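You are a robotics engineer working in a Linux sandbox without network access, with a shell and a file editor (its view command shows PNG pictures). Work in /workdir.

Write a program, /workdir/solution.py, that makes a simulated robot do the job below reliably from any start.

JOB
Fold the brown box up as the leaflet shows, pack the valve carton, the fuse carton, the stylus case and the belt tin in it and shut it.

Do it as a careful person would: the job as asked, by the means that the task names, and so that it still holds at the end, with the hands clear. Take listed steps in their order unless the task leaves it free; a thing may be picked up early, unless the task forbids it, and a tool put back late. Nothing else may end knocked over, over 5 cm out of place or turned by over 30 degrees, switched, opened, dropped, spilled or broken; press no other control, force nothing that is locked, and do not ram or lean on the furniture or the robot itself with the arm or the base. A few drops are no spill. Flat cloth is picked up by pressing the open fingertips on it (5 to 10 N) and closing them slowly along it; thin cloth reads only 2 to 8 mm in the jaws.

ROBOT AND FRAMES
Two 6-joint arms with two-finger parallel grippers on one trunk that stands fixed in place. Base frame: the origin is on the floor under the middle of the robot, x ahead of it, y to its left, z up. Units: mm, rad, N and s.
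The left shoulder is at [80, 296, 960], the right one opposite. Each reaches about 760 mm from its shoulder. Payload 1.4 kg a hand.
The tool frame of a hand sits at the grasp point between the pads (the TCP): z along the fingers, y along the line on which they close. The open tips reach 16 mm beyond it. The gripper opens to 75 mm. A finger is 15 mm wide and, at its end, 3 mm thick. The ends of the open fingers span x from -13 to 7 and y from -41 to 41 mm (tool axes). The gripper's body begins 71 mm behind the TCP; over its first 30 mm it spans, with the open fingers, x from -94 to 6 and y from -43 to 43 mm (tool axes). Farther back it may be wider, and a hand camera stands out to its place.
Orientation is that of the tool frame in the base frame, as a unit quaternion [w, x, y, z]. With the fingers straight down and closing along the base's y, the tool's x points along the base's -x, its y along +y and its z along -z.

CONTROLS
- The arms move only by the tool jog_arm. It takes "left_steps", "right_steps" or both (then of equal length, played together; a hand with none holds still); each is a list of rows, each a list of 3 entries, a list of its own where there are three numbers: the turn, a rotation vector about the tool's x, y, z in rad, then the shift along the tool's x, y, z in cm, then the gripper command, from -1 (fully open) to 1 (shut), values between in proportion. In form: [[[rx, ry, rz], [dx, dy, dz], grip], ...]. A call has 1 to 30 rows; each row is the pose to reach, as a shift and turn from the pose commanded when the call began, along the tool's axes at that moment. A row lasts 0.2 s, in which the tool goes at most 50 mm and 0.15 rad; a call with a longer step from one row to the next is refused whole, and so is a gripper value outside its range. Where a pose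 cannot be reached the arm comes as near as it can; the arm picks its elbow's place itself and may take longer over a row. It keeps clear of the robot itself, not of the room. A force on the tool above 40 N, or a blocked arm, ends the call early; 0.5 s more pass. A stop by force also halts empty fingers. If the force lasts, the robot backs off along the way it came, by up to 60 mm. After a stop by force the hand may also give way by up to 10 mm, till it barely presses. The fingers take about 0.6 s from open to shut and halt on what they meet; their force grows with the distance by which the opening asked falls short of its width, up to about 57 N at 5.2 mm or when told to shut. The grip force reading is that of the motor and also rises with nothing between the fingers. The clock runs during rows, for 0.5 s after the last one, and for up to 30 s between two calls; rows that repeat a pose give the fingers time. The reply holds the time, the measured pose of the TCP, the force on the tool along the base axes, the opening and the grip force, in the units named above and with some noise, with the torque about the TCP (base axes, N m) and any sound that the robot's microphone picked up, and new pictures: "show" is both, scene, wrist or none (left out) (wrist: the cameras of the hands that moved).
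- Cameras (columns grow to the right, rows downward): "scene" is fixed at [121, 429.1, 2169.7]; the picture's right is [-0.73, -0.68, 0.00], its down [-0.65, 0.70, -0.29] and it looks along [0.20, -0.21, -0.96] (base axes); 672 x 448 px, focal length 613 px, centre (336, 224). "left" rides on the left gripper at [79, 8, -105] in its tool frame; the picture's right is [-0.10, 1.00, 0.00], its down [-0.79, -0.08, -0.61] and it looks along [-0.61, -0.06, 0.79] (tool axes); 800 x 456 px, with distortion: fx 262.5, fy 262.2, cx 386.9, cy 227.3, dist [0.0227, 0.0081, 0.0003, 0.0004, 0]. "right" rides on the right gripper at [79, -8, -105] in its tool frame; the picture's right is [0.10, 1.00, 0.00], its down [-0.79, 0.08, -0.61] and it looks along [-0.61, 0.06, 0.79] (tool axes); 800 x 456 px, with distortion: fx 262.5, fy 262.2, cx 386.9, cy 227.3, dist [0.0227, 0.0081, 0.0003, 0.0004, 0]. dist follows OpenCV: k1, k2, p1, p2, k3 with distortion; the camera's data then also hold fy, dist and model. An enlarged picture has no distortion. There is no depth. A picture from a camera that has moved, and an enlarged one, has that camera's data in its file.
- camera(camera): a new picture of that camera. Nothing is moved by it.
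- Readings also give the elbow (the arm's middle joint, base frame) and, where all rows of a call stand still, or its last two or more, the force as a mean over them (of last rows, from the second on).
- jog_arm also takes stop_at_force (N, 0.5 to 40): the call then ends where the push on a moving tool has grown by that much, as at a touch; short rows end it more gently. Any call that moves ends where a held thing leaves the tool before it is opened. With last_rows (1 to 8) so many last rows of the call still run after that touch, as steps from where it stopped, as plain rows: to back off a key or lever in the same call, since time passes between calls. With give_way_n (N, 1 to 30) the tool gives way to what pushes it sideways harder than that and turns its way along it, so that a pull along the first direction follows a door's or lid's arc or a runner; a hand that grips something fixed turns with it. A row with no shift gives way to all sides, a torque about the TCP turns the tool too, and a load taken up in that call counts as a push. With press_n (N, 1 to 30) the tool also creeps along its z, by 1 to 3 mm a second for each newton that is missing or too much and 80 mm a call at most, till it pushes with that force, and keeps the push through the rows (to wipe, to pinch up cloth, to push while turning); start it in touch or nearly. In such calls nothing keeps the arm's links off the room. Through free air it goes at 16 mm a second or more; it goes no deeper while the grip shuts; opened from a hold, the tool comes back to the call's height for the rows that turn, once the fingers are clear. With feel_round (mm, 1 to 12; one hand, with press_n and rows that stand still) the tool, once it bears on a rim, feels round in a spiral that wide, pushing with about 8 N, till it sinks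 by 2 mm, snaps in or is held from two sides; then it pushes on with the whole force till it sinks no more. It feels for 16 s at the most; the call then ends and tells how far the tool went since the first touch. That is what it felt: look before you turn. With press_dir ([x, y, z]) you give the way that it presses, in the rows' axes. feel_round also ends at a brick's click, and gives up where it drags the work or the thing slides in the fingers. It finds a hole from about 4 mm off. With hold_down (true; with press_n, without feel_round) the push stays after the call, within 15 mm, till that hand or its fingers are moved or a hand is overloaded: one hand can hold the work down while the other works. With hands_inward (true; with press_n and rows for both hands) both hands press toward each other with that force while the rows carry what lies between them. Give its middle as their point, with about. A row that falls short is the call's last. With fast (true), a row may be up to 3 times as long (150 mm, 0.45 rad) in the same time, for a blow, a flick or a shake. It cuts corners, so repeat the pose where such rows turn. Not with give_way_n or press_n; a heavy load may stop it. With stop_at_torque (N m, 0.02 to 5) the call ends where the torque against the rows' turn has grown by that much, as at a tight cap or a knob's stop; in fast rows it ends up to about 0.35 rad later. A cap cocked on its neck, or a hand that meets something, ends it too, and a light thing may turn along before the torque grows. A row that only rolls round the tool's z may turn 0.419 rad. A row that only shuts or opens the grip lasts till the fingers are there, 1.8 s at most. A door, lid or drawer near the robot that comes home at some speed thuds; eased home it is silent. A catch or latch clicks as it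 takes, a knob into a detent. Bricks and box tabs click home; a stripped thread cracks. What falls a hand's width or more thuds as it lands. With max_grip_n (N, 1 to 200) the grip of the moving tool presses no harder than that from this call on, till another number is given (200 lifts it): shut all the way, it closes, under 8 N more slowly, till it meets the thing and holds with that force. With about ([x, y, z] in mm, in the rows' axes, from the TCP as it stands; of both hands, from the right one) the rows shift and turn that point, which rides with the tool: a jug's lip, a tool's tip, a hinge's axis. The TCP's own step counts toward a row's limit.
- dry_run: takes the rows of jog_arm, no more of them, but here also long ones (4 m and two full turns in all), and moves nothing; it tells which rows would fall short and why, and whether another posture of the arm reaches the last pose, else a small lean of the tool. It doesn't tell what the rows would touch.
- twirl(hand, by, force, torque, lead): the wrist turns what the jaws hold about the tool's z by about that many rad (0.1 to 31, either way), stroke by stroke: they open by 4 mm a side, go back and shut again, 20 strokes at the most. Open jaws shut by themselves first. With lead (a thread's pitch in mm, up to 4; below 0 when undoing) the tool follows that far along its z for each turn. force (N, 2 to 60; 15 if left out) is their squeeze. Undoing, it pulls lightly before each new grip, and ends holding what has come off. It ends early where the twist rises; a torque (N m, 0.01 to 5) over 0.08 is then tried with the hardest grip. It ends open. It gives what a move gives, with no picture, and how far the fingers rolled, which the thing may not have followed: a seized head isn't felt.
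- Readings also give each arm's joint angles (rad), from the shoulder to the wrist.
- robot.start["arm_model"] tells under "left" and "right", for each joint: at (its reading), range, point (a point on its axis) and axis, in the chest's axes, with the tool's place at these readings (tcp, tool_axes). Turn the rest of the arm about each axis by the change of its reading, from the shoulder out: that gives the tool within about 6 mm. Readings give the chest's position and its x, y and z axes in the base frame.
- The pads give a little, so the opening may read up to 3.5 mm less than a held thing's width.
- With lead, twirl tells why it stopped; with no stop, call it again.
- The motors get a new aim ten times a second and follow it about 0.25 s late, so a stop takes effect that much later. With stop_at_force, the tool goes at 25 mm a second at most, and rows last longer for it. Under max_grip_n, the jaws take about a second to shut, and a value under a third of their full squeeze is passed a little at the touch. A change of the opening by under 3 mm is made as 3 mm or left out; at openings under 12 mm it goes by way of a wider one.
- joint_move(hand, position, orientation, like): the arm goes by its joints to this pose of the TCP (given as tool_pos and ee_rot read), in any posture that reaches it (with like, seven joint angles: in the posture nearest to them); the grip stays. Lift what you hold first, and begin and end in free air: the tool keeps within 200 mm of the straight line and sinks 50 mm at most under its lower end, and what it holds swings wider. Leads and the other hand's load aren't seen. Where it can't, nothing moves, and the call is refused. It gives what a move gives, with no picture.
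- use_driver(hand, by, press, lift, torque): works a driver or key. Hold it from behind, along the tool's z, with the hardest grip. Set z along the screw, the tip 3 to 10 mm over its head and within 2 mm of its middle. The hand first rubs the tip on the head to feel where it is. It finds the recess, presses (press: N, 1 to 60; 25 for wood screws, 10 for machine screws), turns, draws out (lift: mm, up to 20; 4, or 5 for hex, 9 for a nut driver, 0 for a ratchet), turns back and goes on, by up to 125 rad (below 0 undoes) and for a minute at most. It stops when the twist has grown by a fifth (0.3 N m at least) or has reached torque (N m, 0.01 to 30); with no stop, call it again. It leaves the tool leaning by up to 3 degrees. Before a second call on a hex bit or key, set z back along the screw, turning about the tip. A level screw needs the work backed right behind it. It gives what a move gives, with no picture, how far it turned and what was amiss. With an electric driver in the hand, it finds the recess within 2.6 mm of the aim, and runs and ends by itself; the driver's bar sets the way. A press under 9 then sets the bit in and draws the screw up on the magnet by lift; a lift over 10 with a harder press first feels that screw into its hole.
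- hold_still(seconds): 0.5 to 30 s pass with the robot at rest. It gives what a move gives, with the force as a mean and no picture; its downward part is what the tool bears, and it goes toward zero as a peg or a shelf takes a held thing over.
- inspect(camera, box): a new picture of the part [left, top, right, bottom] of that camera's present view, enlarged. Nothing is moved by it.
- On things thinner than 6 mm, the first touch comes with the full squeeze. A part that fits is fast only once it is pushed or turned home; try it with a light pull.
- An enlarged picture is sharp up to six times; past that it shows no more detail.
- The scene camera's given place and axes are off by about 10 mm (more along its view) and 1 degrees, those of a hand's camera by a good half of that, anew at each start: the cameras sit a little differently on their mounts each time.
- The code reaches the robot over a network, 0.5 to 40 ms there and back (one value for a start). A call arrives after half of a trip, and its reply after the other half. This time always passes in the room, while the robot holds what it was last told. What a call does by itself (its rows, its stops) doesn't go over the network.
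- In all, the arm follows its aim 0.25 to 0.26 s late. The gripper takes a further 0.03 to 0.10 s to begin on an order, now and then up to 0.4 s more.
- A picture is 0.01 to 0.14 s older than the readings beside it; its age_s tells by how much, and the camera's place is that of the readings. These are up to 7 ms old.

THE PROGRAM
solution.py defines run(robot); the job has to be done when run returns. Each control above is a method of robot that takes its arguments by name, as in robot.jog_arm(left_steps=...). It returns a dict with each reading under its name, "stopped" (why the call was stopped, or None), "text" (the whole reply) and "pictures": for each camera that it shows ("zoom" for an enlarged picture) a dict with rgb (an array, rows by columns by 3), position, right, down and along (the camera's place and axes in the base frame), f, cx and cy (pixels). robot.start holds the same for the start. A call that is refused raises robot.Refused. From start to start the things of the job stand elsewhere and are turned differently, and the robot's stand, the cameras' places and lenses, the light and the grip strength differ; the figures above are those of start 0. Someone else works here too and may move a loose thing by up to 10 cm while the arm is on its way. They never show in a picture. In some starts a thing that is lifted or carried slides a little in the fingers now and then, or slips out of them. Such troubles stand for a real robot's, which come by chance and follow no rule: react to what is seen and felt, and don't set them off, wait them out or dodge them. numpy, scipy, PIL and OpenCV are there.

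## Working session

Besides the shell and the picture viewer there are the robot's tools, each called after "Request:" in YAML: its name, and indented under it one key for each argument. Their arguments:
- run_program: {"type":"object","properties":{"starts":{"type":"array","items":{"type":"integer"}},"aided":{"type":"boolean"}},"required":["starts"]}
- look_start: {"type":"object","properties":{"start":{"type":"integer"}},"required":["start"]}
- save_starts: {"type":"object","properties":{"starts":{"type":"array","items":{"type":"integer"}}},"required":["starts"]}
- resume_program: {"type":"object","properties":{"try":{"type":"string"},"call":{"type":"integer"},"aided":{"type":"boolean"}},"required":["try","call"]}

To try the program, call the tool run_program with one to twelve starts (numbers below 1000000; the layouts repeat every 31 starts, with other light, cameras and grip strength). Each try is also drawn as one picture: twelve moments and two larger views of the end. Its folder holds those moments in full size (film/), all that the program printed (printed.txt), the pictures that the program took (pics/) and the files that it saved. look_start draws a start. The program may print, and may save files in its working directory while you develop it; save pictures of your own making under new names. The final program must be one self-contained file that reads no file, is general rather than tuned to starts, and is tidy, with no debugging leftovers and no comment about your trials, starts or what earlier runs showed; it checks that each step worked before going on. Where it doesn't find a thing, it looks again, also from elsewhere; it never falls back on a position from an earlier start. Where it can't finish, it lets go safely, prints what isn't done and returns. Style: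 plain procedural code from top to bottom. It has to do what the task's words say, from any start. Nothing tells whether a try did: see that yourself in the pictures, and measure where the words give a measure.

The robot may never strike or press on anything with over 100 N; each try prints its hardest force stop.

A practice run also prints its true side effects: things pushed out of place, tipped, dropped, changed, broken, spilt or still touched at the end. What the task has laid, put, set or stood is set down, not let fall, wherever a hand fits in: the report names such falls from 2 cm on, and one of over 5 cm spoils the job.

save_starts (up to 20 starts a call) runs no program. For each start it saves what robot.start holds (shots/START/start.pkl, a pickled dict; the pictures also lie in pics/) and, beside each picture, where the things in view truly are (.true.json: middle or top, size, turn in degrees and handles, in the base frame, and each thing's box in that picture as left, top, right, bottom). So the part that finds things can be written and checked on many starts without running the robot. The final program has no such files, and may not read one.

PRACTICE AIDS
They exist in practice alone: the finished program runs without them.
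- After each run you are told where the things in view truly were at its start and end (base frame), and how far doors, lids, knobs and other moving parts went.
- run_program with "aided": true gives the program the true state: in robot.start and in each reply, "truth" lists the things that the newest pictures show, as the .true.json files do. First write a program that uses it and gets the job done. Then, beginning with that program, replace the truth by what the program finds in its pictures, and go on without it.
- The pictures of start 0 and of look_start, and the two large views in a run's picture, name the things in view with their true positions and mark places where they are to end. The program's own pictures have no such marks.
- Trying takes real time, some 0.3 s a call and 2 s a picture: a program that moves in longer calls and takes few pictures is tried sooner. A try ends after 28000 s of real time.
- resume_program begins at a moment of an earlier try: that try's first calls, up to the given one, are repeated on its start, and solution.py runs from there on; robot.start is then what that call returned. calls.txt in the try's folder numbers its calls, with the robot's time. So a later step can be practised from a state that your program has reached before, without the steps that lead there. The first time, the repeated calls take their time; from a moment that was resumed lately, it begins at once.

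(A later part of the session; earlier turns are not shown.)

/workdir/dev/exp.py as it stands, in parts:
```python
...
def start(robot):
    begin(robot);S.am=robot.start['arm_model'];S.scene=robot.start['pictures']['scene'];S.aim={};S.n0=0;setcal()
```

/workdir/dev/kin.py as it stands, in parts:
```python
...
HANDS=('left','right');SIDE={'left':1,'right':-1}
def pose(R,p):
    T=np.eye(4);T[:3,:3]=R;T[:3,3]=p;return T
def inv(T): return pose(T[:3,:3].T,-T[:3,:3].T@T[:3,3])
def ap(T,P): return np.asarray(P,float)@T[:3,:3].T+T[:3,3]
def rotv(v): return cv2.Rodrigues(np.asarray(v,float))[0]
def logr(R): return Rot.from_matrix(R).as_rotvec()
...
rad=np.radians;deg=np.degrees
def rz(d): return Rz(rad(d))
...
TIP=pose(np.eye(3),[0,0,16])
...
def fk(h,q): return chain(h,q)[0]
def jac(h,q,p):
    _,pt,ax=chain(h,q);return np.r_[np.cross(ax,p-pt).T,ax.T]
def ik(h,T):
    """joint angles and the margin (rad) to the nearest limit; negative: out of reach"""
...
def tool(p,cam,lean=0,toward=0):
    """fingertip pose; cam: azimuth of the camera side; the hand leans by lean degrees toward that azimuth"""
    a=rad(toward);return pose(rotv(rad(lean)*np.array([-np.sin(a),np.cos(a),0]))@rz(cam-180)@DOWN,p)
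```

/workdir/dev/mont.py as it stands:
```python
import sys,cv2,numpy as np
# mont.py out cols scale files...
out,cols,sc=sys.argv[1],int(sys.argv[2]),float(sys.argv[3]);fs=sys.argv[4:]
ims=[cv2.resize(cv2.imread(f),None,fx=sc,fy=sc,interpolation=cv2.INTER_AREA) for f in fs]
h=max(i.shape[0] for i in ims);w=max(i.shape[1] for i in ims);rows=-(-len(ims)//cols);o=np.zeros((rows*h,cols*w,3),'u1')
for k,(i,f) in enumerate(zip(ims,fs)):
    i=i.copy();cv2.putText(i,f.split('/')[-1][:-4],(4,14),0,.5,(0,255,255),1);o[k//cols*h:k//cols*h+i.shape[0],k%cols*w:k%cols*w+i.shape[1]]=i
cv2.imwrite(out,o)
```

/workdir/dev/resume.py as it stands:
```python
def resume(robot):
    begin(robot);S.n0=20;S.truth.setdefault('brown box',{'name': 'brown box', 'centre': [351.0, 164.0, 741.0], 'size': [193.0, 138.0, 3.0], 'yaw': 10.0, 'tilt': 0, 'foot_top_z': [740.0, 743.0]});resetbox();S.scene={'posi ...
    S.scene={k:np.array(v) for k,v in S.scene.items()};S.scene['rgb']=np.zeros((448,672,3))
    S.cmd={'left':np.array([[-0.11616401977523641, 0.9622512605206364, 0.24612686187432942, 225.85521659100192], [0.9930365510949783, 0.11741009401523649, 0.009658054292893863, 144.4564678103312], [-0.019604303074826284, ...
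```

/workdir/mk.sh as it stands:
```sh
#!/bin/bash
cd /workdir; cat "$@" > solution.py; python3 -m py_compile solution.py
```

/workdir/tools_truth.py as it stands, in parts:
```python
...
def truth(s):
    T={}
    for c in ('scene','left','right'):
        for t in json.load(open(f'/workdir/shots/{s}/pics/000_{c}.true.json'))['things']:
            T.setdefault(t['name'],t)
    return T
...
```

View /workdir/pics/leaf.png

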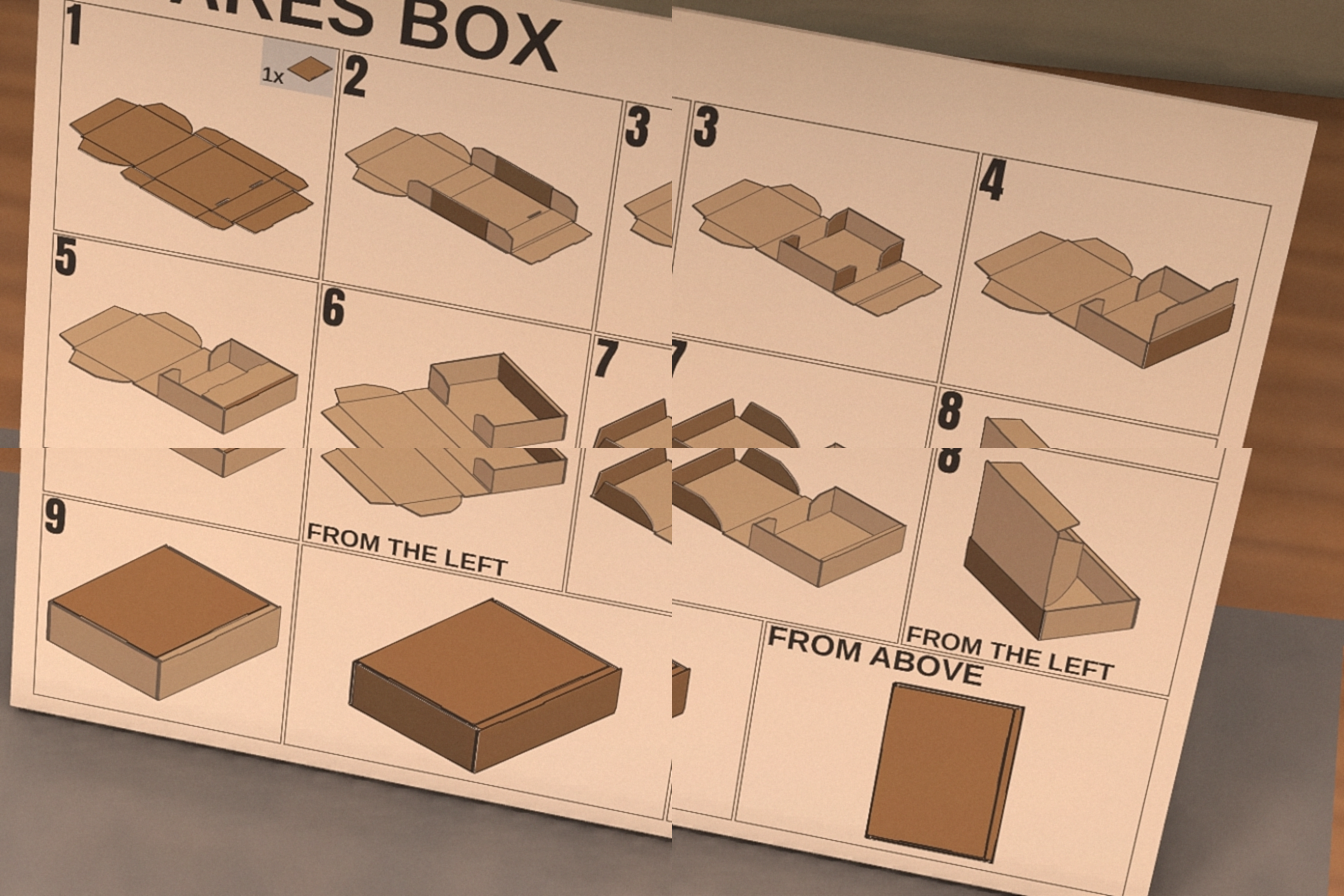

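```bash
cd /workdir; python3 dev/mont.py pics/m.png 1 1 runs/020_start2/pics/024_left.png runs/020_start2/pics/026_left.png; cat runs/018_start2/printed.txt | head -70; cat dev/flatfit.py
```

```text
land (np.float64(28.085499335266462), np.float64(0.4188976573508163))
#24 pinch L d[ 3.4 -0.4 -2.2] F[ 3 -2 18] g63.3/9 LS77 RS1 box351,164,741,y10,t0
(np.float64(18.343162847890426), np.float64(-1.3886270151048885))
#25 tilt8 th15 L d[-1.9 -1.8 -2.9] F[ 4 -1 19] g62.9/6 LS77 RS13 box351,164,741,y10,t0
     [18.9 -0.9]
#26 tilt16 th26 L d[-9.8  0.2 -6. ] F[ 2 -2 18] g36.6/0 LS76 RS4 box351,164,741,y10,t0
     [14.7 -0. ]
#27 tilt24 th36 L d[-18.1  -1.2 -11.7] F[ 1 -1 17] g12.6/0 LS76 RS4 box353,164,741,y10,t0
     [13.3  0.5]
#28 tilt32 th47 L d[-19.1  -1.2 -16.4] F[-3 -2 18] g0.0/0 LS76 RS4 box355,164,741,y10,t0
     [11.2  1.4]
#29 open L d[0.6 2.  2.1] F[ 0  0 -1] g74.4/0 LS76 RS4 box345,165,741,y10,t0
land (np.float64(27.530342423294), np.float64(0.21909854230789394))
#32 pinch L d[ 3.2 -0.9 -1.8] F[ 4 -2 17] g63.3/9 LS76 RS6 box346,165,741,y10,t0
(np.float64(18.26177846625299), np.float64(-1.3395358137189803))
#33 tilt10 th22 L d[-1.4 -1.6 -2.3] F[ 4 -1 19] g62.5/6 LS76 RS18 box346,165,741,y10,t0
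     [18.4 -0.6]
#34 tilt20 th36 L d[-5.6 -2.3 -4.2] F[ 1 -1 20] g46.6/0 LS76 RS5 box345,165,741,y10,t0
     [16.   0.3]
#35 tilt30 th49 L d[-11.6  -1.3 -10. ] F[ 0 -4 16] g24.4/0 LS76 RS5 box346,165,741,y10,t0
     [14.1  0.9]
#36 open L d[1.6 2.3 1.5] F[ 1  0 -2] g75.1/0 LS76 RS5 box339,167,741,y9,t0
land (np.float64(29.422835025433685), np.float64(1.2313532508484912))
#40 pinch L d[ 1.7 -3.4 -2.1] F[ 3 -1 16] g54.0/6 LS76 RS5 LB-1 RW1 box339,168,742,y9,t0
(np.float64(19.539456310668243), np.float64(-0.36219128978204007))
#41 tilt8 th16 L d[-11.6  -3.4  -4. ] F[ 2 -1 18] g32.9/0 LS76 RS5 LB-1 box340,168,742,y9,t0
     [17.8  0.7]
#42 tilt16 th28 L d[-19.3  -3.1  -7.1] F[-1  0 19] g11.1/0 LS76 RS5 LB-1 box341,168,742,y9,t0
     [15.9  2.1]
#43 tilt24 th39 L d[-23.3  -3.4 -12.3] F[-2 -1 17] g0.0/10 LS76 RS5 LB-1 box342,169,742,y9,t0
     [16.5  1.6]
#44 tilt32 th51 L d[-20.1  -3.6 -14.6] F[-3 -1 19] g0.0/10 LS76 RS5 LB-1 box342,169,742,y9,t0
     [16.1  2.3]
#45 open L d[1.6 0.7 1.4] F[-1  0  0] g74.7/0 LS76 RS5 LB-1 box339,167,742,y11,t0
land (np.float64(28.962567336325307), np.float64(1.2895343663390677))
#48 pinch L d[ 3.7 -2.8 -1.5] F[ 4  0 15] g55.1/8 LS76 RS5 LB-1 RW2 box339,167,742,y11,t0
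(np.float64(17.893600763952534), np.float64(0.10265727837724592))
#49 tilt10 th18 L d[-1.3 -3.2 -1.4] F[ 1 -2 18] g54.4/5 LS76 RS5 LB-1 RW18 box339,167,742,y11,t0
     [17.3  1.3]
#50 tilt20 th32 L d[-1.6 -3.6 -1.9] F[ 2  0 18] g48.5/5 LS76 RS5 LB-1 RW31 box338,167,742,y11,t0
     [15.6  1.8]
#51 tilt30 th46 L d[-1.3 -5.4 -3.7] F[3 1 6] g35.5/0 LS76 RS5 LB-1 RW15 box333,165,742,y11,t0
     [10.7  3.4]
#52 open L d[1.7 0.7 2. ] F[1 0 0] g74.7/0 LS76 RS5 LB-1 RW15 box329,162,742,y14,t0
   left hand out of reach, approached as far as the arm can row 9 (row 9: the arm would meet the robot's body; short by 3.0 mm and 0.0 rad)
Traceback (most recent call last):
  File "solution.py", line 198, in run
    pinch2(f,9,22,[8,16,24,32],68);pinch2(f,9,22,[10,20,30],68)
    ~~~~~~^^^^^^^^^^^^^^^^^^^^^^^^
  File "solution.py", line 179, in pinch2
    f.go(None,f.P(d,3,g0,-2.5),N,v=3,hold=2);d,z=f.inner();z+=1;print('land',f.inner())
    ~~~~^^^^^^^^^^^^^^^^^^^^^^^^^^^^^^^^^^^^
  File "solution.py", line 130, in go
    def go(s,tag,T,N=0,**k): return go(tag,f={s.h:[0,0,-N]},**{s.h:T},**k)
                                    ~~^^^^^^^^^^^^^^^^^^^^^^^^^^^^^^^^^^^^
  File "solution.py", line 109, in go
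    r=move(**k)
  File "solution.py", line 82, in move
    if any('out of reach' in kk for kk in r):save();raise RuntimeError('short')
                                                    ^^^^^^^^^^^^^^^^^^^^^^^^^^^
RuntimeError: short
import sys;sys.path.insert(0,'/workdir/dev')
from base import *
HALF=np.array([(0,285.6),(76.3,285.6),(87.9,246),(93.6,246),(93.6,238.6),(133,223),(132.8,167.2),(125,151.4),(116.4,138.7),(108.6,130.1),(100.5,124.8),(93.2,122.9),(93.2,117.2),(96.8,117.2),(96.6,66),(99.8,66),(99.8,120.6),(133,120.6),(142.7,100.8),(142.6,65.8),(144.5,65.8),(144.5,-65.8),(142.3,-65.8),(142.2,-104.9),(132.3,-124.5),(99.6,-124.5),(99.6,-66),(96.6,-66),(97.6,-74.6),(97.6,-117),(93.4,-117),(90.5,-168),(70.3,-168),(68.3,-171),(37.5,-171),(35.6,-168),(0,-168)])
OUT=np.r_[HALF,HALF[-2:0:-1]*[-1,1]]
SLOT=np.array([(34.9,-60),(34.9,-64.4),(71.4,-64.4),(71.4,-60)])
def samples(polys,step=4):
    P=[];D=[]
    for poly in polys:
        for a,b in zip(poly,np.roll(poly,-1,0)):
            L=np.linalg.norm(b-a)
            if L<7:continue
            n=max(1,int((L-4)/step))
            for s in (2+(np.arange(n)+.5)/n*(L-4))/L:P.append(a+s*(b-a));D.append((b-a)/L)
    return np.array(P),np.array(D)
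def campose(p): return pose(Rot.from_matrix(np.array([p['right'],p['down'],p['along']]).T).as_matrix(),p['position'])
def proj(p,Pc):
    x=Pc[:,0]/Pc[:,2];y=Pc[:,1]/Pc[:,2]
    if 'dist' in p:
        k1,k2,p1,p2,k3=p['dist'];r=x*x+y*y;f=1+k1*r+k2*r*r+k3*r**3
        x,y=x*f+2*p1*x*y+p2*(r+2*x*x),y*f+p1*(r+2*y*y)+2*p2*x*y
    return np.c_[x*p['f']+p['cx']-.5,y*p.get('fy',p['f'])+p['cy']-.5]
def ap(T,P): return P@T[:3,:3].T+T[:3,3]
def fit(p,T,dbg=None,z=2.8):
    rgb=p['rgb'].astype('f4');feat=rgb[...,0]-rgb[...,2]*1.15;dark=cv2.dilate((rgb.max(2)<62).astype('u1'),np.ones((7,7)))
    P,D=samples([OUT]);keep=~((abs(abs(P[:,0])-98)<3)&(abs(P[:,1])>66)&(abs(P[:,1])<125));P=P[keep];D=D[keep]
    P=np.c_[P,np.full(len(P),z)];D=np.c_[D,np.zeros(len(P))];N=np.c_[-D[:,1],D[:,0],D[:,2]]
    h,w=feat.shape
    for rad in (30,30,20,14,10,6,4,3,3):
        f=cv2.GaussianBlur(feat,(0,0),max(.7,rad/12))
        C=inv(T)[:3,3];Q=P.copy();Q[((C-P)*N).sum(1)>0,2]=z
        Pc=ap(T,Q);u=proj(p,Pc);t=proj(p,ap(T,Q+D))-u;t/=np.linalg.norm(t,axis=1)[:,None];n=np.c_[t[:,1],-t[:,0]]
        n*=np.sign((n*(proj(p,ap(T,Q+N))-u)).sum(1))[:,None]
        s=np.arange(-rad-1,rad+1.1,.5);G=(u[:,None]+n[:,None]*s[None,:,None]).astype('f4')
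        pr=cv2.remap(f,G[...,0],G[...,1],cv2.INTER_LINEAR,borderMode=cv2.BORDER_REPLICATE);g=pr[:,:-2]-pr[:,2:];s=s[1:-1]
        g=g*(1-cv2.remap(dark,G[...,0],G[...,1],cv2.INTER_NEAREST)[:,1:-1])
        k=np.clip(g.argmax(1),1,len(s)-2);i=np.arange(len(k));a,b,c=g[i,k-1],g[i,k],g[i,k+1];d=s[k]+.25*(a-c)/np.minimum(a-2*b+c,-1e-3)
        ok=(Pc[:,2]>30)&(u[:,0]>3)&(u[:,0]<w-4)&(u[:,1]>3)&(u[:,1]<h-4)&(b>8/max(1,rad/10))&(abs(d)<rad)&(np.hypot(Pc[:,0],Pc[:,1])<2*Pc[:,2])
        tgt=u+n*d[:,None]
        for it in range(4):
            Pc=ap(T,Q[ok]);u0=proj(p,Pc);r=((tgt[ok]-u0)*n[ok]).sum(1);Jm=[]
            for j in range(6):
                e=np.zeros(6);e[j]=1;Jm.append(((proj(p,Pc+e[:3]*.01+np.cross(e[3:]*1e-4,Pc))-u0)*n[ok]).sum(1)/(.01 if j<3 else 1e-4))
            Jm=np.array(Jm).T;wt=1/(1+(r/(rad/5))**2)
            H=Jm.T@(Jm*wt[:,None]);x=np.linalg.solve(H+np.diag([1e-1]*3+[1e3]*3)*rad/10,Jm.T@(wt*r));T=pose(rotv(x[3:]),x[:3])@T
    if dbg:
        o=cv2.resize(p['rgb'][...,::-1],None,fx=2,fy=2)
        for a,good in zip(proj(p,ap(T,Q)),ok): cv2.circle(o,tuple(np.clip(np.round(a*2+.5),-9999,9999).astype(int)),1,(0,255,0) if good else (0,0,255),-1)
        cv2.imwrite(dbg,o)
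    return T,ok.sum(),np.median(abs(r))
if __name__=='__main__':
    log=pickle.load(open(sys.argv[1]+'/log.pkl','rb'));B=pose(rz(8),[432,160,740]);res=[]
    for i,(n,c,r) in enumerate(log[1:]):
        for h,p in r['pictures'].items():
            C=campose(p);T,n,e=fit(p,inv(C)@B,f'pics/ff{i}.png');Ct=B@inv(T);M=measured(r,h);Mt=Ct@inv(C)@M
            print(i,h,n,round(e,2),'tcp err',Mt[:3,3]-M[:3,3],'rot world',np.degrees(logr(Mt[:3,:3]@M[:3,:3].T)),'tool',np.degrees(logr(M[:3,:3].T@Mt[:3,:3])),np.array(r[h+'_joint angles'])[J])
            res.append((h,np.array(r[h+'_joint angles'])[J],M,Mt,n,e))
    pickle.dump((log[0][2]['arm_model'],res),open('dev/cal.pkl','wb'))
```

View /workdir/pics/m.png

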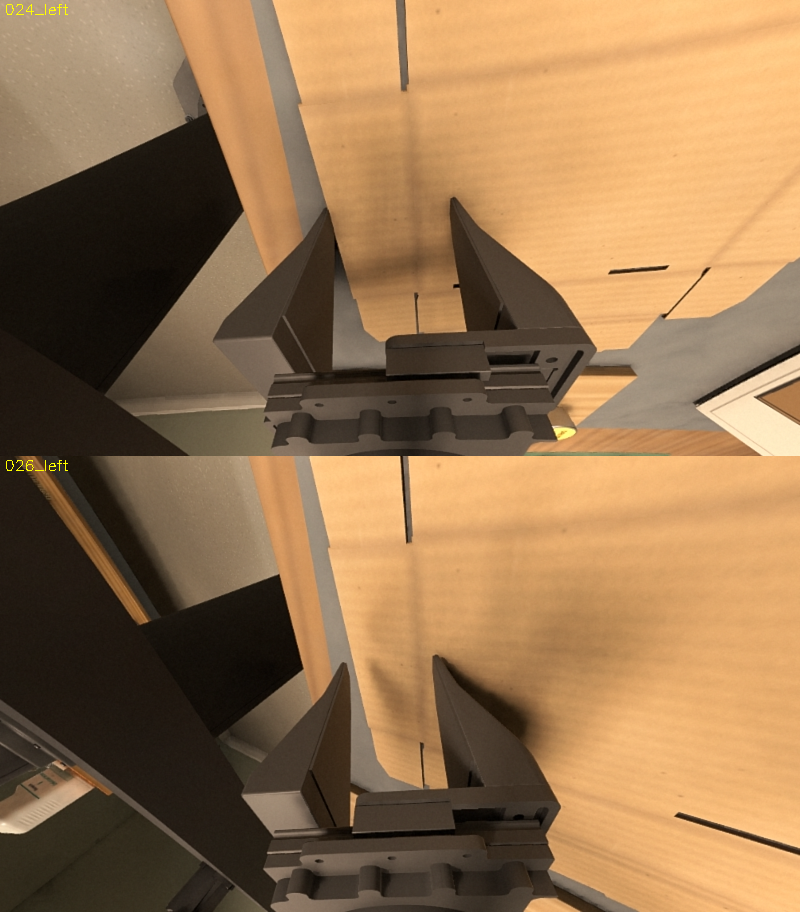

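```bash
cd /workdir; cat dev/res.py; cat > dev/y.py <<'EOF'
class S: pass
KP=np.array([80,80,80,18,11,11.]);FRIC=rad([.15,.42,.42,.42,.3,.22]);Z=np.array([0,0,1.]);O=np.zeros(3)
def azv(a): return np.array([np.cos(rad(a)),np.sin(rad(a)),0])
def sin(a): return np.sin(rad(a))
def cos(a): return np.cos(rad(a))
def measured(r,h):
    w,x,y,z=r[h+'_ee_rot'];return pose(Rot.from_quat([x,y,z,w]).as_matrix(),r[h+'_tool_pos'])
def qnow(h): return np.array(S.last[h+'_joint angles'])[J]
def tipw(h): return fk(h,qnow(h)+S.dq[h])@TIP
def tipnow(h): return inv(S.B)@tipw(h)
def begin(robot):
    S.robot=robot;S.last=robot.start;S.log=[];S.n0=0;S.truth={};note(robot.start);S.scene=robot.start['pictures'].get('scene')
    S.dq={'left':rad([-1.38,1.05,-1.35,2.24,-1.02,2.19]),'right':rad([0.86,-0.22,1.08,-1.14,1.19,3.48])}
    S.B=pose(rz(8.6),[431,161.9,740]);S.cmd={h:measured(robot.start,h) for h in HANDS}
    S.aim={h:(tipw(h),75.,O,O) for h in HANDS};S.q={h:qnow(h)+S.dq[h] for h in HANDS};S.lag={h:np.zeros(6) for h in HANDS};snap()
KEEP=('B','cmd','aim','q','lag','scene','truth')
def snap(): S.log.append(pickle.loads(pickle.dumps({k:getattr(S,k) for k in KEEP}|{'r':S.last})))
def save(): pickle.dump(S.log,open('log.pkl','wb'))
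def note(r):
    for t in r.get('truth',[]): S.truth[t['name']]=t
def call(name,**k):
    r=getattr(S.robot,name)(**k);note(r)
    if 'left_tool_pos' in r:S.last=r
    if r.get('stopped'):print('  stopped:',r['stopped'])
    for kk in r:
        if 'out of reach' in kk or 'sound' in kk or 'heard' in kk: print('  ',kk,r[kk])
    snap();return r
def between(A,B,s): return pose(A[:3,:3]@rotv(s*logr(A[:3,:3].T@B[:3,:3])),A[:3,3]+s*(B[:3,3]-A[:3,3]))
def nsteps(A,B,v,w=.12): return max(1,int(np.ceil(max(np.linalg.norm(B[:3,3]-A[:3,3])/v,np.linalg.norm(logr(A[:3,:3].T@B[:3,:3]))/w))))
def W(T,gap=None,f=O,at=O,n=1,v=30):
    """waypoint in the box frame; f: force on the work, at: where it acts (tool axes, from the tips' middle)"""
    return S.B@T,gap,S.B[:3,:3]@f,np.asarray(at,float),n,v
def command(h,T,f,at):
    q,e=ik(h,T@inv(TIP))
    if e<-.03:raise RuntimeError(f'ik short {h} {e:.2f} {T[:3,3]} {deg(q)}')
    S.lag[h]=np.clip(S.lag[h]+(q-S.q[h])*FRIC/rad(.15),-FRIC,FRIC);S.q[h]=q
    return fk(h,q-S.dq[h]+S.lag[h]+jac(h,q,ap(T,at))[:3].T@f/1000/KP)
def rowsof(h,ways):
    rows=[];C=S.cmd[h]
    for T,g,f,at,n,v in ways:
        T0,g0,f0,at0=S.aim[h];g=g0 if g is None else g;n=max(n,nsteps(T0,T,v))
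        for s in np.arange(1,n+1)/n:
            D=command(h,between(T0,T,s),f0+s*(f-f0),at0+s*(at-at0));m=nsteps(C,D,45,.14)
            rows+=[(between(C,D,(k+1)/m),g0+s*(g-g0)) for k in range(m)];C=D
        S.aim[h]=(T,g,f,at)
    return rows
def play(tag=None,grip=200,show=None,opts={},**ways):
    rows={h:rowsof(h,w) for h,w in ways.items()};n=max(len(r) for r in rows.values())
    for h in rows: rows[h]+=rows[h][-1:]*(n-len(rows[h]))
    for a in range(0,n,30):
        k=dict(opts,max_grip_n=grip)
        for h in rows:
            I=inv(S.cmd[h]);k[h+'_steps']=[[logr((I@T)[:3,:3]).tolist(),((I@T)[:3,3]/10).tolist(),float(np.clip(1-2*g/75,-1,1))] for T,g in rows[h][a:a+30]]
            S.cmd[h]=rows[h][a:a+30][-1][0]
        if show and a+30>=n:k['show']=show
        r=call('jog_arm',**k)
        if any('out of reach' in kk for kk in r):raise RuntimeError('short')
        if r['stopped']:
            for h in rows:S.cmd[h]=measured(r,h);S.aim[h]=(tipw(h),S.aim[h][1],O,O)
            S.log.pop();snap();break
    if tag is not None:
        print(f"#{len(S.log)-1+S.n0}",tag,' '.join(f"{h[0].upper()} d{S.B[:3,:3].T@(tipw(h)-S.aim[h][0])[:3,3]} F{np.round(S.B[:3,:3].T@r[h+'_contact_force']).astype(int)} g{r[h+'_finger_gap']}/{r[h+'_gripper_force']:.0f}" for h in rows),state())
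    return r
SH={'left side':'LS','right side':'RS','left front ear':'LF','left back ear':'LB','right front ear':'RF','right back ear':'RB','front wall':'FW','wall top':'WT','inner wall':'IW','back wall':'BW','lid':'LID','left lid wing':'LW','right lid wing':'RW','lid flap':'FL'}
def ang(k):
    n=[a for a,b in SH.items() if b==k][0];v=S.truth.get('brown box '+n);return v['now'] if v else 0
def state():
    T={t['name']:t for t in S.last.get('truth',[])};seen=S.__dict__.setdefault('seen',{});s=''
    for k,v in SH.items():
        if 'brown box '+k in T and abs(T['brown box '+k]['now']-seen.get(v,0))>1.5:seen[v]=T['brown box '+k]['now'];s+=f" {v}{seen[v]:.0f}"
    b=T.get('brown box')
    if b:
        c=np.r_[b['centre'],b['yaw'],b['tilt']]
        if abs(c-seen.get('box',0)).max()>1.5:seen['box']=c;s+=f" box{c[0]:.0f},{c[1]:.0f},{c[2]:.0f},y{c[3]:.0f},t{c[4]:.0f}"
    return s
def zoomat(P,half,cam='scene'):
    p=S.scene;d=(S.B@np.r_[P,1])[:3]-p['position'];z=d@p['along'];u=d@p['right']/z*p['f']+p['cx'];v=d@p['down']/z*p['f']+p['cy'];s=half/z*p['f']
    H,Wd=p['rgb'].shape[:2];w=s*1.5;u=np.clip(u,w,Wd-w);v=np.clip(v,s,H-s)
    return call('inspect',camera=cam,box=[int(u-w),int(v-s),int(u+w),int(v+s)])
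def resetbox():
    b=S.truth['brown box'];c=np.array(b['centre'][:2]);S.B=pose(rz(b['yaw']+.3),[c[0]-1,c[1]+1.9,740])
def Bp(x,y,yaw): return pose(rz(yaw),[x,y,740])
def travel(h,T,gap=None,z=90):
    A1=inv(S.B)@S.aim[h][0];A1[2,3]=max(z,A1[2,3]);T1=T.copy();T1[2,3]=max(z,T[2,3])
    qa=ik(h,S.B@A1@inv(TIP))[0];qb=ik(h,S.B@T1@inv(TIP))[0];n=int(abs(qa-qb).max()/.3)+1
    play(**{h:[W(A1)]+[W(inv(S.B)@fk(h,qa+(qb-qa)*k/n)@TIP,gap) for k in range(1,n+1)]+[W(T),W(T)]})
def up(T,z): return pose(np.eye(3),[0,0,z])@T
EOF
cat > dev/res.py <<'EOF'
import sys,pickle,numpy as np
run,c=sys.argv[1],int(sys.argv[2]);n0=int(sys.argv[3]) if len(sys.argv)>3 else 0
L=pickle.load(open(f'/workdir/runs/{run}/log.pkl','rb'));d=L[c-n0];d.pop('r');d['scene']={k:(v if k!='rgb' else np.zeros((v.shape[0],v.shape[1],0))) for k,v in d['scene'].items()}
open('/workdir/dev/resume.py','w').write(f"def resume(robot):\n    begin(robot);S.n0={c}\n    for k,v in pickle.loads({pickle.dumps(d)!r}).items():setattr(S,k,v)\n    note(robot.start);S.log=[];snap()\n")
EOF
cat > dev/ops2.py <<'EOF'
class Flap:
    def __init__(s,key,H,out,L,cam,h='left'):
        s.key=key;s.H=np.r_[H,0];s.out=out;s.u=azv(out);s.L=L;s.cam=cam;s.h=h;s.y=np.sign(s.P(0,0,0)[:3,1]@s.u)
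    def P(s,d,a,g,z=2.8): return tool(s.H+s.u*(-d+g/2*cos(a))+Z*(z+g/2*sin(a)),s.cam,a,s.out+180)
    def W(s,d,a,g,N=0,push=0,z=2.8,ask=None,share=1,**k): return W(s.P(d,a,g,z),g if ask is None else ask,-N*Z-push*s.u,[0,-s.y*g/2*share,0],**k)
    def G(s,th,r): return tool(s.H+[0,0,1.4]+r*(Z*sin(th)+s.u*cos(th)),s.cam,th-90,s.out+180)
    def go(s,tag,ways,**k): return play(tag,**{s.h:ways},**k)
def stuck(f,d,t0,a0,a):
    """flap angle and gap when the edge, met at angle t0 with tilt a0, stays on the same spot of the finger"""
    e=-(d+f.L*cos(t0))*sin(a0)+f.L*sin(t0)*cos(a0);th=a+deg(np.arcsin(min(1,(e+d*sin(a))/f.L)));return th,d*cos(a)+f.L*cos(th-a)
def land(f,d,a,N,share=1):
    f.go(None,[f.W(d,a,75,z=12,v=15),f.W(d,a,75,z=8,n=2)])
    f.go(None,[f.W(d,a,75,z=2,n=3),f.W(d,a,75,3,z=2,n=2,share=share),f.W(d,a,75,N,n=4,share=share)])
def ratchet(f,d,t0,tilt,N=22,F=12,push=3,n=6):
    _,g=stuck(f,d,t0,-2.5,-2.5)
    f.go('close',[f.W(d,-2.5,g,N,push,ask=0,share=.5),f.W(d,-2.5,g,N,push,ask=0,share=.5,n=4)],grip=F)
    ways=[f.W(d,a,stuck(f,d,t0,-2.5,a)[1],N,push,ask=0) for a in np.linspace(-2.5,tilt,n+1)[1:]];th=stuck(f,d,t0,-2.5,tilt)[0]
    f.go(f'tilt th{th:.0f}',ways,grip=F)
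    f.go('back',[f.W(d,tilt-5,75,10,n=2),f.W(d,-2.5,75,10,n=4,share=.5),f.W(d,-2.5,75,N,n=2,share=.5)]);return .57*(th-9)
def over(f,d,a0,a1,N=24,F=20,push=4,top=138):
    g1=d*sin(180-top)/sin(top-a1)-4
    f.go('over',[f.W(d,a,g,N,push*s,ask=g-4) for s,a,g in zip(np.minimum(1,np.linspace(.3,2,10)),np.minimum(a1,np.linspace(a0,a1+(a1-a0)*.5,10)),np.linspace(72,g1,10))]+[f.W(d,a1,g1,N,push,ask=g1-4,n=2)],grip=F)
    f.go('open',[f.W(d,a1,75,12,n=5),f.W(d,a0,75,0,z=6,n=3)])
EOF
cat > dev/e9.py <<'EOF'
def side(f):
    d=75-f.L-7;travel(f.h,f.P(d,-2.5,75,30),75);land(f,d,-2.5,22,.4)
    t=ratchet(f,d,0,16);t=ratchet(f,d,t,28);t=ratchet(f,d,t,30)
    f.go(None,[f.W(d,0,75,0,z=8,n=3)]);resetbox()
    for d,a0 in ((30,8),(38,15),(40,20)):
        land(f,d,a0,22);over(f,d,a0,32)
    f.go('off',[f.W(d,20,75,z=50)]);resetbox()
def run(robot):
    begin(robot)
    try:
        side(Flap('LS',[-96.5,0],180,48,90))
        side(Flap('RS',[96.5,0],0,48,90))
    finally: save()
EOF
./mk.sh dev/kin.py dev/y.py dev/ops2.py dev/e9.py
```

```text
import sys,pickle,numpy as np
L=pickle.load(open(f'/workdir/runs/{sys.argv[1]}/log.pkl','rb'));n=int(sys.argv[2]);n0=int(sys.argv[3]) if len(sys.argv)>3 else 0
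c=L[n-n0][1];sc=pickle.load(open(f"/workdir/shots/{sys.argv[1].split('start')[1]}/start.pkl",'rb'))['pictures']['scene']
b=[t for _,_,r in L[:n-n0+1] for t in r.get('truth',[]) if t['name']=='brown box'][-1]
open('/workdir/dev/resume.py','w').write(f"""def resume(robot):
    begin(robot);S.n0={n};S.truth.setdefault('brown box',{b!r});resetbox();S.scene={ {k:(np.asarray(v).tolist()) for k,v in sc.items() if k in ('position','right','down','along','f','cx','cy')}!r}
    S.scene={{k:np.array(v) for k,v in S.scene.items()}};S.scene['rgb']=np.zeros((448,672,3))
    S.cmd={{'left':np.array({c['left'].tolist()}),'right':np.array({c['right'].tolist()})}}
""")
```

Request:
run_program:
  starts: [2]
  aided: true

```text
start 2: the program crashed; ended at 10 s after 4 calls; force stops 0; side effects: spares box is still touched; spares box left side is still touched; picture: runs/021_start2/film.png
truly, at the start (base frame, mm): brown box middle [432.0, 160.0, 741.0], turned 8.0 degrees; valve carton middle [302.0, -117.0, 762.0], turned -84.0 degrees; brown box inside top [432.0, 162.0, 743.0], turned 8.0 degrees; fuse carton middle [371.0, -142.0, 762.0], turned -99.0 degrees; stylus case middle [442.0, -107.0, 760.0], turned -78.0 degrees; belt tin middle [516.0, -137.0, 759.0], turned -90.0 degrees; brown box left side middle [313.0, 143.0, 741.0], turned to 0.0 degrees (shut 90.0, open 0.0); brown box left front ear middle [327.0, 49.0, 741.0], turned to -0.0 degrees (shut 90.0, open 0.0); brown box left back ear middle [300.0, 235.0, 741.0], turned to 0.0 degrees (shut 90.0, open 0.0); brown box front wall middle [446.0, 68.0, 741.0], turned to -0.0 degrees (shut 90.0, open 0.0); brown box wall top middle [449.0, 40.0, 741.0], turned to -0.0 degrees (shut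 90.0, open 0.0); brown box back wall middle [419.0, 252.0, 741.0], turned to -0.0 degrees (shut 90.0, open 0.0); brown box inner wall middle [453.0, 14.0, 741.0], turned to -0.0 degrees (shut 90.0, open 0.0); brown box left lid wing middle [298.0, 327.0, 741.0], turned to 0.0 degrees (shut 90.0, open 0.0); putty tin middle [520.0, -375.0, 757.0], turned -100.0 degrees; brown box lid middle [407.0, 339.0, 741.0], turned to -0.0 degrees (shut 90.0, open 0.0)
truly, at the end (base frame, mm): brown box middle [432.0, 160.0, 741.0], turned 8.0 degrees; valve carton middle [302.0, -117.0, 762.0], turned -84.0 degrees; brown box inside top [431.0, 162.0, 743.0], turned 8.0 degrees; fuse carton middle [371.0, -142.0, 762.0], turned -99.0 degrees; stylus case middle [442.0, -107.0, 760.0], turned -78.0 degrees; belt tin middle [516.0, -137.0, 759.0], turned -90.0 degrees; brown box left side middle [312.0, 143.0, 742.0], turned to 0.3 degrees (shut 90.0, open 0.0); brown box left back ear middle [299.0, 235.0, 742.0], turned to 0.1 degrees (shut 90.0, open 0.0); brown box left front ear middle [326.0, 49.0, 742.0], turned to 0.0 degrees (shut 90.0, open 0.0); brown box back wall middle [419.0, 252.0, 741.0], turned to 0.1 degrees (shut 90.0, open 0.0); brown box front wall middle [445.0, 67.0, 742.0], turned to 0.0 degrees (shut 90.0, open 0.0); brown box wall top middle [449.0, 40.0, 742.0], turned to -0.0 degrees (shut 90.0, open 0.0); brown box left lid wing middle [297.0, 327.0, 742.0], turned to 0.0 degrees (shut 90.0, open 0.0); brown box inner wall middle [452.0, 14.0, 742.0], turned to -0.0 degrees (shut 90.0, open 0.0); brown box lid middle [406.0, 339.0, 742.0], turned to -0.1 degrees (shut 90.0, open 0.0); brown box right side middle [551.0, 177.0, 742.0], turned to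 -0.0 degrees (shut 90.0, open 0.0)
truly, parts that move: brown box left side turns from 90 (shut) to 0 (open) degrees: 0 at the start, 0 to 0.3 on the way, 0.3 at the end; brown box left front ear turns from 90 (shut) to 0 (open) degrees: -0 at the start, -0 to -0 on the way, 0 at the end; brown box left back ear turns from 90 (shut) to 0 (open) degrees: 0 at the start, 0 to 0.1 on the way, 0.1 at the end; brown box front wall turns from 90 (shut) to 0 (open) degrees: -0 at the start, -0 to -0 on the way, 0 at the end; brown box wall top turns from 90 (shut) to 0 (open) degrees: -0 at the start, -0 to -0 on the way, -0 at the end; brown box back wall turns from 90 (shut) to 0 (open) degrees: -0 at the start, -0 to 0.1 on the way, 0.1 at the end; brown box inner wall turns from 90 (shut) to 0 (open) degrees: -0 at the start, -0 to -0 on the way, -0 at the end; brown box left lid wing turns from 90 (shut) to 0 (open) degrees: 0 at the start, 0 to 0 on the way, 0 at the end
Traceback (most recent call last):
  File "solution.py", line 162, in run
    side(Flap('LS',[-96.5,0],180,48,90))
    ~~~~^^^^^^^^^^^^^^^^^^^^^^^^^^^^^^^^
  File "solution.py", line 154, in side
    t=ratchet(f,d,0,16);t=ratchet(f,d,t,28);t=ratchet(f,d,t,30)
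  File "solution.py", line 144, in ratchet
    f.go('close',[f.W(d,-2.5,g,N,push,ask=0,share=.5),f.W(d,-2.5,g,N,push,ask=0,share=.5,n=4)],grip=F)
    ~~~~^^^^^^^^^^^^^^^^^^^^^^^^^^^^^^^^^^^^^^^^^^^^^^^^^^^^^^^^^^^^^^^^^^^^^^^^^^^^^^^^^^^^^^^^^^^^^^
  File "solution.py", line 135, in go
    def go(s,tag,ways,**k): return play(tag,**{s.h:ways},**k)
                                   ~~~~^^^^^^^^^^^^^^^^^^^^^^
  File "solution.py", line 103, in play
    print(f"#{len(S.log)-1+S.n0}",tag,' '.join(f"{h[0].upper()} d{S.B[:3,:3].T@(tipw(h)-S.aim[h][0])[:3,3]} F{np.round(S.B[:3,:3].T@r[h+'_contact_force']).astype(int)} g{r[h+'_finger_gap']}/{r[h+'_gripper_force']:.0f}" for h in rows),state())
                                                                                                                                                                                                                                          ~~~~~^^
  File "solution.py", line 109, in state
    T={t['name']:t for t in S.last.get('truth',[])};seen=S.__dict__.setdefault('seen',{});s=''
                                                         ^^^^^^^^^^^^^^^^^^^^^
AttributeError: 'mappingproxy' object has no attribute 'setdefault'
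```

```bash
cd /workdir; cat runs/021*/printed.txt | head -40; tail -2 runs/021*/calls.txt | cut -c1-200
```

```text
Traceback (most recent call last):
  File "solution.py", line 162, in run
    side(Flap('LS',[-96.5,0],180,48,90))
    ~~~~^^^^^^^^^^^^^^^^^^^^^^^^^^^^^^^^
  File "solution.py", line 154, in side
    t=ratchet(f,d,0,16);t=ratchet(f,d,t,28);t=ratchet(f,d,t,30)
  File "solution.py", line 144, in ratchet
    f.go('close',[f.W(d,-2.5,g,N,push,ask=0,share=.5),f.W(d,-2.5,g,N,push,ask=0,share=.5,n=4)],grip=F)
    ~~~~^^^^^^^^^^^^^^^^^^^^^^^^^^^^^^^^^^^^^^^^^^^^^^^^^^^^^^^^^^^^^^^^^^^^^^^^^^^^^^^^^^^^^^^^^^^^^^
  File "solution.py", line 135, in go
    def go(s,tag,ways,**k): return play(tag,**{s.h:ways},**k)
                                   ~~~~^^^^^^^^^^^^^^^^^^^^^^
  File "solution.py", line 103, in play
    print(f"#{len(S.log)-1+S.n0}",tag,' '.join(f"{h[0].upper()} d{S.B[:3,:3].T@(tipw(h)-S.aim[h][0])[:3,3]} F{np.round(S.B[:3,:3].T@r[h+'_contact_force']).astype(int)} g{r[h+'_finger_gap']}/{r[h+'_gripper_force']:.0f}" for h in rows),state())
                                                                                                                                                                                                                                          ~~~~~^^
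  File "solution.py", line 109, in state
    T={t['name']:t for t in S.last.get('truth',[])};seen=S.__dict__.setdefault('seen',{});s=''
                                                         ^^^^^^^^^^^^^^^^^^^^^
AttributeError: 'mappingproxy' object has no attribute 'setdefault'
3 8.6 s jog_arm
4 10.1 s jog_arm
```

```bash
cd /workdir; sed -i "s/seen=S.__dict__.setdefault('seen',{})/seen=SEEN/; s/^def state():/SEEN={}\ndef state():/" dev/y.py
cat > dev/mock.py <<'EOF'
"""kinematic stand-in for the robot: catches Python and reach errors only"""
import sys,pickle,json,runpy,io,contextlib,os,numpy as np
sys.path.insert(0,'/workdir/dev');from kin import *
class Robot:
    class Refused(Exception):pass
    def __init__(s,n):
        s.start=pickle.load(open(f'/workdir/shots/{n}/start.pkl','rb'));s.start['truth']=json.load(open(f'/workdir/shots/{n}/pics/000_scene.true.json'))['things'];s.r=dict(s.start);s.n=0;s.rows=0
        s.T={h:fk(h,np.array(s.r[h+'_joint angles'])[J]) for h in HANDS}
    def jog_arm(s,**k):
        s.n+=1;s.r=dict(s.r,stopped=None)
        for h in HANDS:
            if h+'_steps' in k:
                assert len(k[h+'_steps'])<=30;r,d,g=k[h+'_steps'][-1];s.T[h]=T=s.T[h]@pose(rotv(r),np.array(d)*10);q=ik(h,T)[0];n=len(k[h+'_steps'])
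                s.r[h+'_joint angles']=list(np.insert(q,2,0));s.r[h+'_tool_pos']=T[:3,3];s.r[h+'_ee_rot']=np.roll(Rot.from_matrix(T[:3,:3]).as_quat(),1);s.r[h+'_finger_gap']=(1-g)*37.5
        s.rows+=n;return s.r
    def inspect(s,**k):return s.r
    camera=hold_still=dry_run=inspect
g=runpy.run_path('/workdir/solution.py');R=Robot(int(sys.argv[1]) if len(sys.argv)>1 else 2);os.chdir('/tmp')
if 'resume' in g:
    g['resume'](R);R.T={h:g['S'].cmd[h] for h in HANDS};R.start['truth']=list(g['S'].truth.values());R.r['truth']=R.start['truth']
with contextlib.redirect_stdout(io.StringIO()): g['run'](R)
print('mock ok',R.n,'calls',R.rows,'rows')
EOF
cat mk.sh; echo 'python3 dev/mock.py 2>&1 | tail -4 | cut -c1-250' >> mk.sh; ./mk.sh dev/kin.py dev/y.py dev/ops2.py dev/e9.py
```

```text
#!/bin/bash
cd /workdir; cat "$@" > solution.py; python3 -m py_compile solution.py
  File "/workdir/solution.py", line 76, in command
    if e<-.03:raise RuntimeError(f'ik short {h} {e:.2f} {T[:3,3]} {deg(q)}')
              ^^^^^^^^^^^^^^^^^^^^^^^^^^^^^^^^^^^^^^^^^^^^^^^^^^^^^^^^^^^^^^
RuntimeError: ik short left -0.08 [537.8 180.3 828.4] [ 18.2  76.1  13.8  92.4  88.9 -63.5]
```

```bash
cd /workdir; python3 - <<'EOF'
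s=open('dev/y.py').read()
s=s.replace("""    qa=ik(h,S.B@A1@inv(TIP))[0];qb""","""    A1=ease(h,A1);T1=ease(h,T1);qa=ik(h,S.B@A1@inv(TIP))[0];qb""")
s+='''def ease(h,T):
    Tw=S.B@T;t=np.cross(Z,Tw[:3,3]-[60,300*SIDE[h],0]);t/=np.linalg.norm(t)
    for a in (0,-5,5,-10,10,-15,15,-20,20,-30,30,-40,-50):
        U=pose(rotv(t*rad(a))@Tw[:3,:3],Tw[:3,3])
        if ik(h,U@inv(TIP))[1]>.05:return inv(S.B)@U
    return T
'''
open('dev/y.py','w').write(s)
EOF
./mk.sh dev/kin.py dev/y.py dev/ops2.py dev/e9.py
```

```text
mock ok 52 calls 383 rows
```

Request:
run_program:
  starts: [2]
  aided: true

```text
start 2: the program crashed; ended at 53 s after 26 calls; force stops 1, the hardest at 40 N; side effects: none; picture: runs/022_start2/film.png
truly, at the start (base frame, mm): brown box middle [432.0, 160.0, 741.0], turned 8.0 degrees; valve carton middle [302.0, -117.0, 762.0], turned -84.0 degrees; brown box inside top [432.0, 162.0, 743.0], turned 8.0 degrees; fuse carton middle [371.0, -142.0, 762.0], turned -99.0 degrees; stylus case middle [442.0, -107.0, 760.0], turned -78.0 degrees; belt tin middle [516.0, -137.0, 759.0], turned -90.0 degrees; brown box left side middle [313.0, 143.0, 741.0], turned to 0.0 degrees (shut 90.0, open 0.0); brown box left front ear middle [327.0, 49.0, 741.0], turned to -0.0 degrees (shut 90.0, open 0.0); brown box left back ear middle [300.0, 235.0, 741.0], turned to 0.0 degrees (shut 90.0, open 0.0); brown box front wall middle [446.0, 68.0, 741.0], turned to -0.0 degrees (shut 90.0, open 0.0); brown box wall top middle [449.0, 40.0, 741.0], turned to -0.0 degrees (shut 90.0, open 0.0); brown box back wall middle [419.0, 252.0, 741.0], turned to -0.0 degrees (shut 90.0, open 0.0); brown box inner wall middle [453.0, 14.0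, 741.0], turned to -0.0 degrees (shut 90.0, open 0.0); brown box left lid wing middle [298.0, 327.0, 741.0], turned to 0.0 degrees (shut 90.0, open 0.0); putty tin middle [520.0, -375.0, 757.0], turned -100.0 degrees; brown box lid middle [407.0, 339.0, 741.0], turned to -0.0 degrees (shut 90.0, open 0.0)
truly, at the end (base frame, mm): brown box middle [487.0, 175.0, 741.0], turned 13.0 degrees; valve carton middle [302.0, -117.0, 762.0], turned -84.0 degrees; brown box inside top [487.0, 177.0, 743.0], turned 13.0 degrees; fuse carton middle [371.0, -142.0, 762.0], turned -99.0 degrees; stylus case middle [442.0, -107.0, 760.0], turned -78.0 degrees; belt tin middle [516.0, -137.0, 759.0], turned -90.0 degrees; brown box left side middle [372.0, 149.0, 753.0], turned to 27.9 degrees (shut 90.0, open 0.0); brown box left back ear middle [352.0, 240.0, 753.0], turned to 0.0 degrees (shut 90.0, open 0.0); brown box left front ear middle [393.0, 57.0, 753.0], turned to 0.0 degrees (shut 90.0, open 0.0); brown box back wall middle [467.0, 266.0, 742.0], turned to 0.1 degrees (shut 90.0, open 0.0); brown box front wall middle [507.0, 84.0, 742.0], turned to 0.6 degrees (shut 90.0, open 0.0); brown box wall top middle [513.0, 57.0, 742.0], turned to -0.0 degrees (shut 90.0, open 0.0); brown box left lid wing middle [339.0, 331.0, 742.0], turned to 0.1 degrees (shut 90.0, open 0.0); brown box inner wall middle [519.0, 31.0, 742.0], turned to -0.0 degrees (shut 90.0, open 0.0); brown box lid middle [447.0, 352.0, 742.0], turned to -0.1 degrees (shut 90.0, open 0.0); brown box right side middle [605.0, 201.0, 742.0], turned to 0.1 degrees (shut 90.0, open 0.0)
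truly, parts that move: brown box left side turns from 90 (shut) to 0 (open) degrees: 0 at the start, 0 to 56.3 on the way, 27.9 at the end; brown box left front ear turns from 90 (shut) to 0 (open) degrees: -0 at the start, -0 to -0 on the way, 0 at the end; brown box left back ear turns from 90 (shut) to 0 (open) degrees: 0 at the start, 0 to 0.1 on the way, 0 at the end; brown box front wall turns from 90 (shut) to 0 (open) degrees: -0 at the start, -0 to 0.6 on the way, 0.6 at the end; brown box wall top turns from 90 (shut) to 0 (open) degrees: -0 at the start, -0 to -0 on the way, -0 at the end; brown box back wall turns from 90 (shut) to 0 (open) degrees: -0 at the start, -0 to 0.1 on the way, 0.1 at the end; brown box inner wall turns from 90 (shut) to 0 (open) degrees: -0 at the start, -0 to -0 on the way, -0 at the end; brown box left lid wing turns from 90 (shut) to 0 (open) degrees: 0 at the start, 0 to 0.1 on the way, 0.1 at the end
e L d[-2.2  1.6 -1.5] F[-5  0 20] g67.0/13  box431,160,741,y8,t0
#5 tilt th26 L d[-1.9  3.1 -2.6] F[-5 -1 18] g64.0/7  LS27
#6 back L d[-5.9  1.  -1.6] F[-2  2 19] g75.1/0  LS8
#7 close L d[-4.6  2.  -1.8] F[-4 -2 19] g64.8/13 
#8 tilt th53 L d[-4.8  5.  -3.5] F[-3  0 14] g54.8/2  LS48 box433,160,741,y8,t0
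#9 back L d[-10.2   1.8  -1.4] F[-2 -3 23] g74.4/0  LS21
#10 close L d[-6.2  2.6 -1.8] F[-5  1 21] g55.9/14 
#11 tilt th74 L d[-8.6  5.5 -4.2] F[-7  2 17] g42.5/1  LS56 box439,162,741,y8,t0
#12 back L d[-14.6   1.5  -0.2] F[-2 -1 22] g74.7/0  LS26
  stopped: stopped in row 10 (left hand): the force on the tool passed its limit at 40 N (the readings are from after the stop); the commanded pose is now the measured one
#16 over L d[0. 0. 0.] F[-4  4  0] g35.1/0  LS28 box455,165,742,y9,t0
#17 open L d[-3.6  2.3 -2.8] F[ 1 -4  4] g74.7/0  LS21 box463,169,741,y10,t0
#20 over L d[ 4.  -1.1 -4.9] F[-5 -1 20] g19.6/0  LS28 box480,173,741,y12,t0
#21 open L d[ 2.7 -3.6 -4.4] F[ 2 -2  4] g74.7/0 
#24 over L d[ 9.7 -1.3 -6.7] F[-3 -2 20] g18.9/0  box487,175,741,y13,t0
#25 open L d[ 7.1 -4.3 -4.9] F[ 4 -3  2] g74.4/0 
#26 off L d[  9.   -4.7 -10. ] F[0 1 1] g74.7/0 
Traceback (most recent call last):
  File "solution.py", line 170, in run
    side(Flap('RS',[96.5,0],0,48,90))
    ~~~~^^^^^^^^^^^^^^^^^^^^^^^^^^^^^
  File "solution.py", line 160, in side
    d=75-f.L-7;travel(f.h,f.P(d,-2.5,75,30),75);land(f,d,-2.5,22,.4)
               ~~~~~~^^^^^^^^^^^^^^^^^^^^^^^^^^
  File "solution.py", line 128, in travel
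    play(**{h:[W(A1)]+[W(inv(S.B)@fk(h,qa+(qb-qa)*k/n)@TIP,gap) for k in range(1,n+1)]+[W(T),W(T)]})
    ~~~~^^^^^^^^^^^^^^^^^^^^^^^^^^^^^^^^^^^^^^^^^^^^^^^^^^^^^^^^^^^^^^^^^^^^^^^^^^^^^^^^^^^^^^^^^^^^
  File "solution.py", line 89, in play
    rows={h:rowsof(h,w) for h,w in ways.items()};n=max(len(r) for r in rows.values())
            ~~~~~~^^^^^
  File "solution.py", line 84, in rowsof
    D=command(h,between(T0,T,s),f0+s*(f-f0),at0+s*(at-at0));m=nsteps(C,D,45,.14)
  File "solution.py", line 76, in command
    if e<-.03:raise RuntimeError(f'ik short {h} {e:.2f} {T[:3,3]} {deg(q)}')
              ^^^^^^^^^^^^^^^^^^^^^^^^^^^^^^^^^^^^^^^^^^^^^^^^^^^^^^^^^^^^^^
RuntimeError: ik short left -0.13 [596.9 203.1 809.5] [ 14.2  78.2  13.8  80.3  89.5 -62.6]
```

```bash
cd /workdir; cat runs/022*/printed.txt | head -20
```

```text
#4 close L d[-2.2  1.6 -1.5] F[-5  0 20] g67.0/13  box431,160,741,y8,t0
#5 tilt th26 L d[-1.9  3.1 -2.6] F[-5 -1 18] g64.0/7  LS27
#6 back L d[-5.9  1.  -1.6] F[-2  2 19] g75.1/0  LS8
#7 close L d[-4.6  2.  -1.8] F[-4 -2 19] g64.8/13 
#8 tilt th53 L d[-4.8  5.  -3.5] F[-3  0 14] g54.8/2  LS48 box433,160,741,y8,t0
#9 back L d[-10.2   1.8  -1.4] F[-2 -3 23] g74.4/0  LS21
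#10 close L d[-6.2  2.6 -1.8] F[-5  1 21] g55.9/14 
#11 tilt th74 L d[-8.6  5.5 -4.2] F[-7  2 17] g42.5/1  LS56 box439,162,741,y8,t0
#12 back L d[-14.6   1.5  -0.2] F[-2 -1 22] g74.7/0  LS26
  stopped: stopped in row 10 (left hand): the force on the tool passed its limit at 40 N (the readings are from after the stop); the commanded pose is now the measured one
#16 over L d[0. 0. 0.] F[-4  4  0] g35.1/0  LS28 box455,165,742,y9,t0
#17 open L d[-3.6  2.3 -2.8] F[ 1 -4  4] g74.7/0  LS21 box463,169,741,y10,t0
#20 over L d[ 4.  -1.1 -4.9] F[-5 -1 20] g19.6/0  LS28 box480,173,741,y12,t0
#21 open L d[ 2.7 -3.6 -4.4] F[ 2 -2  4] g74.7/0 
#24 over L d[ 9.7 -1.3 -6.7] F[-3 -2 20] g18.9/0  box487,175,741,y13,t0
#25 open L d[ 7.1 -4.3 -4.9] F[ 4 -3  2] g74.4/0 
#26 off L d[  9.   -4.7 -10. ] F[0 1 1] g74.7/0 
Traceback (most recent call last):
```

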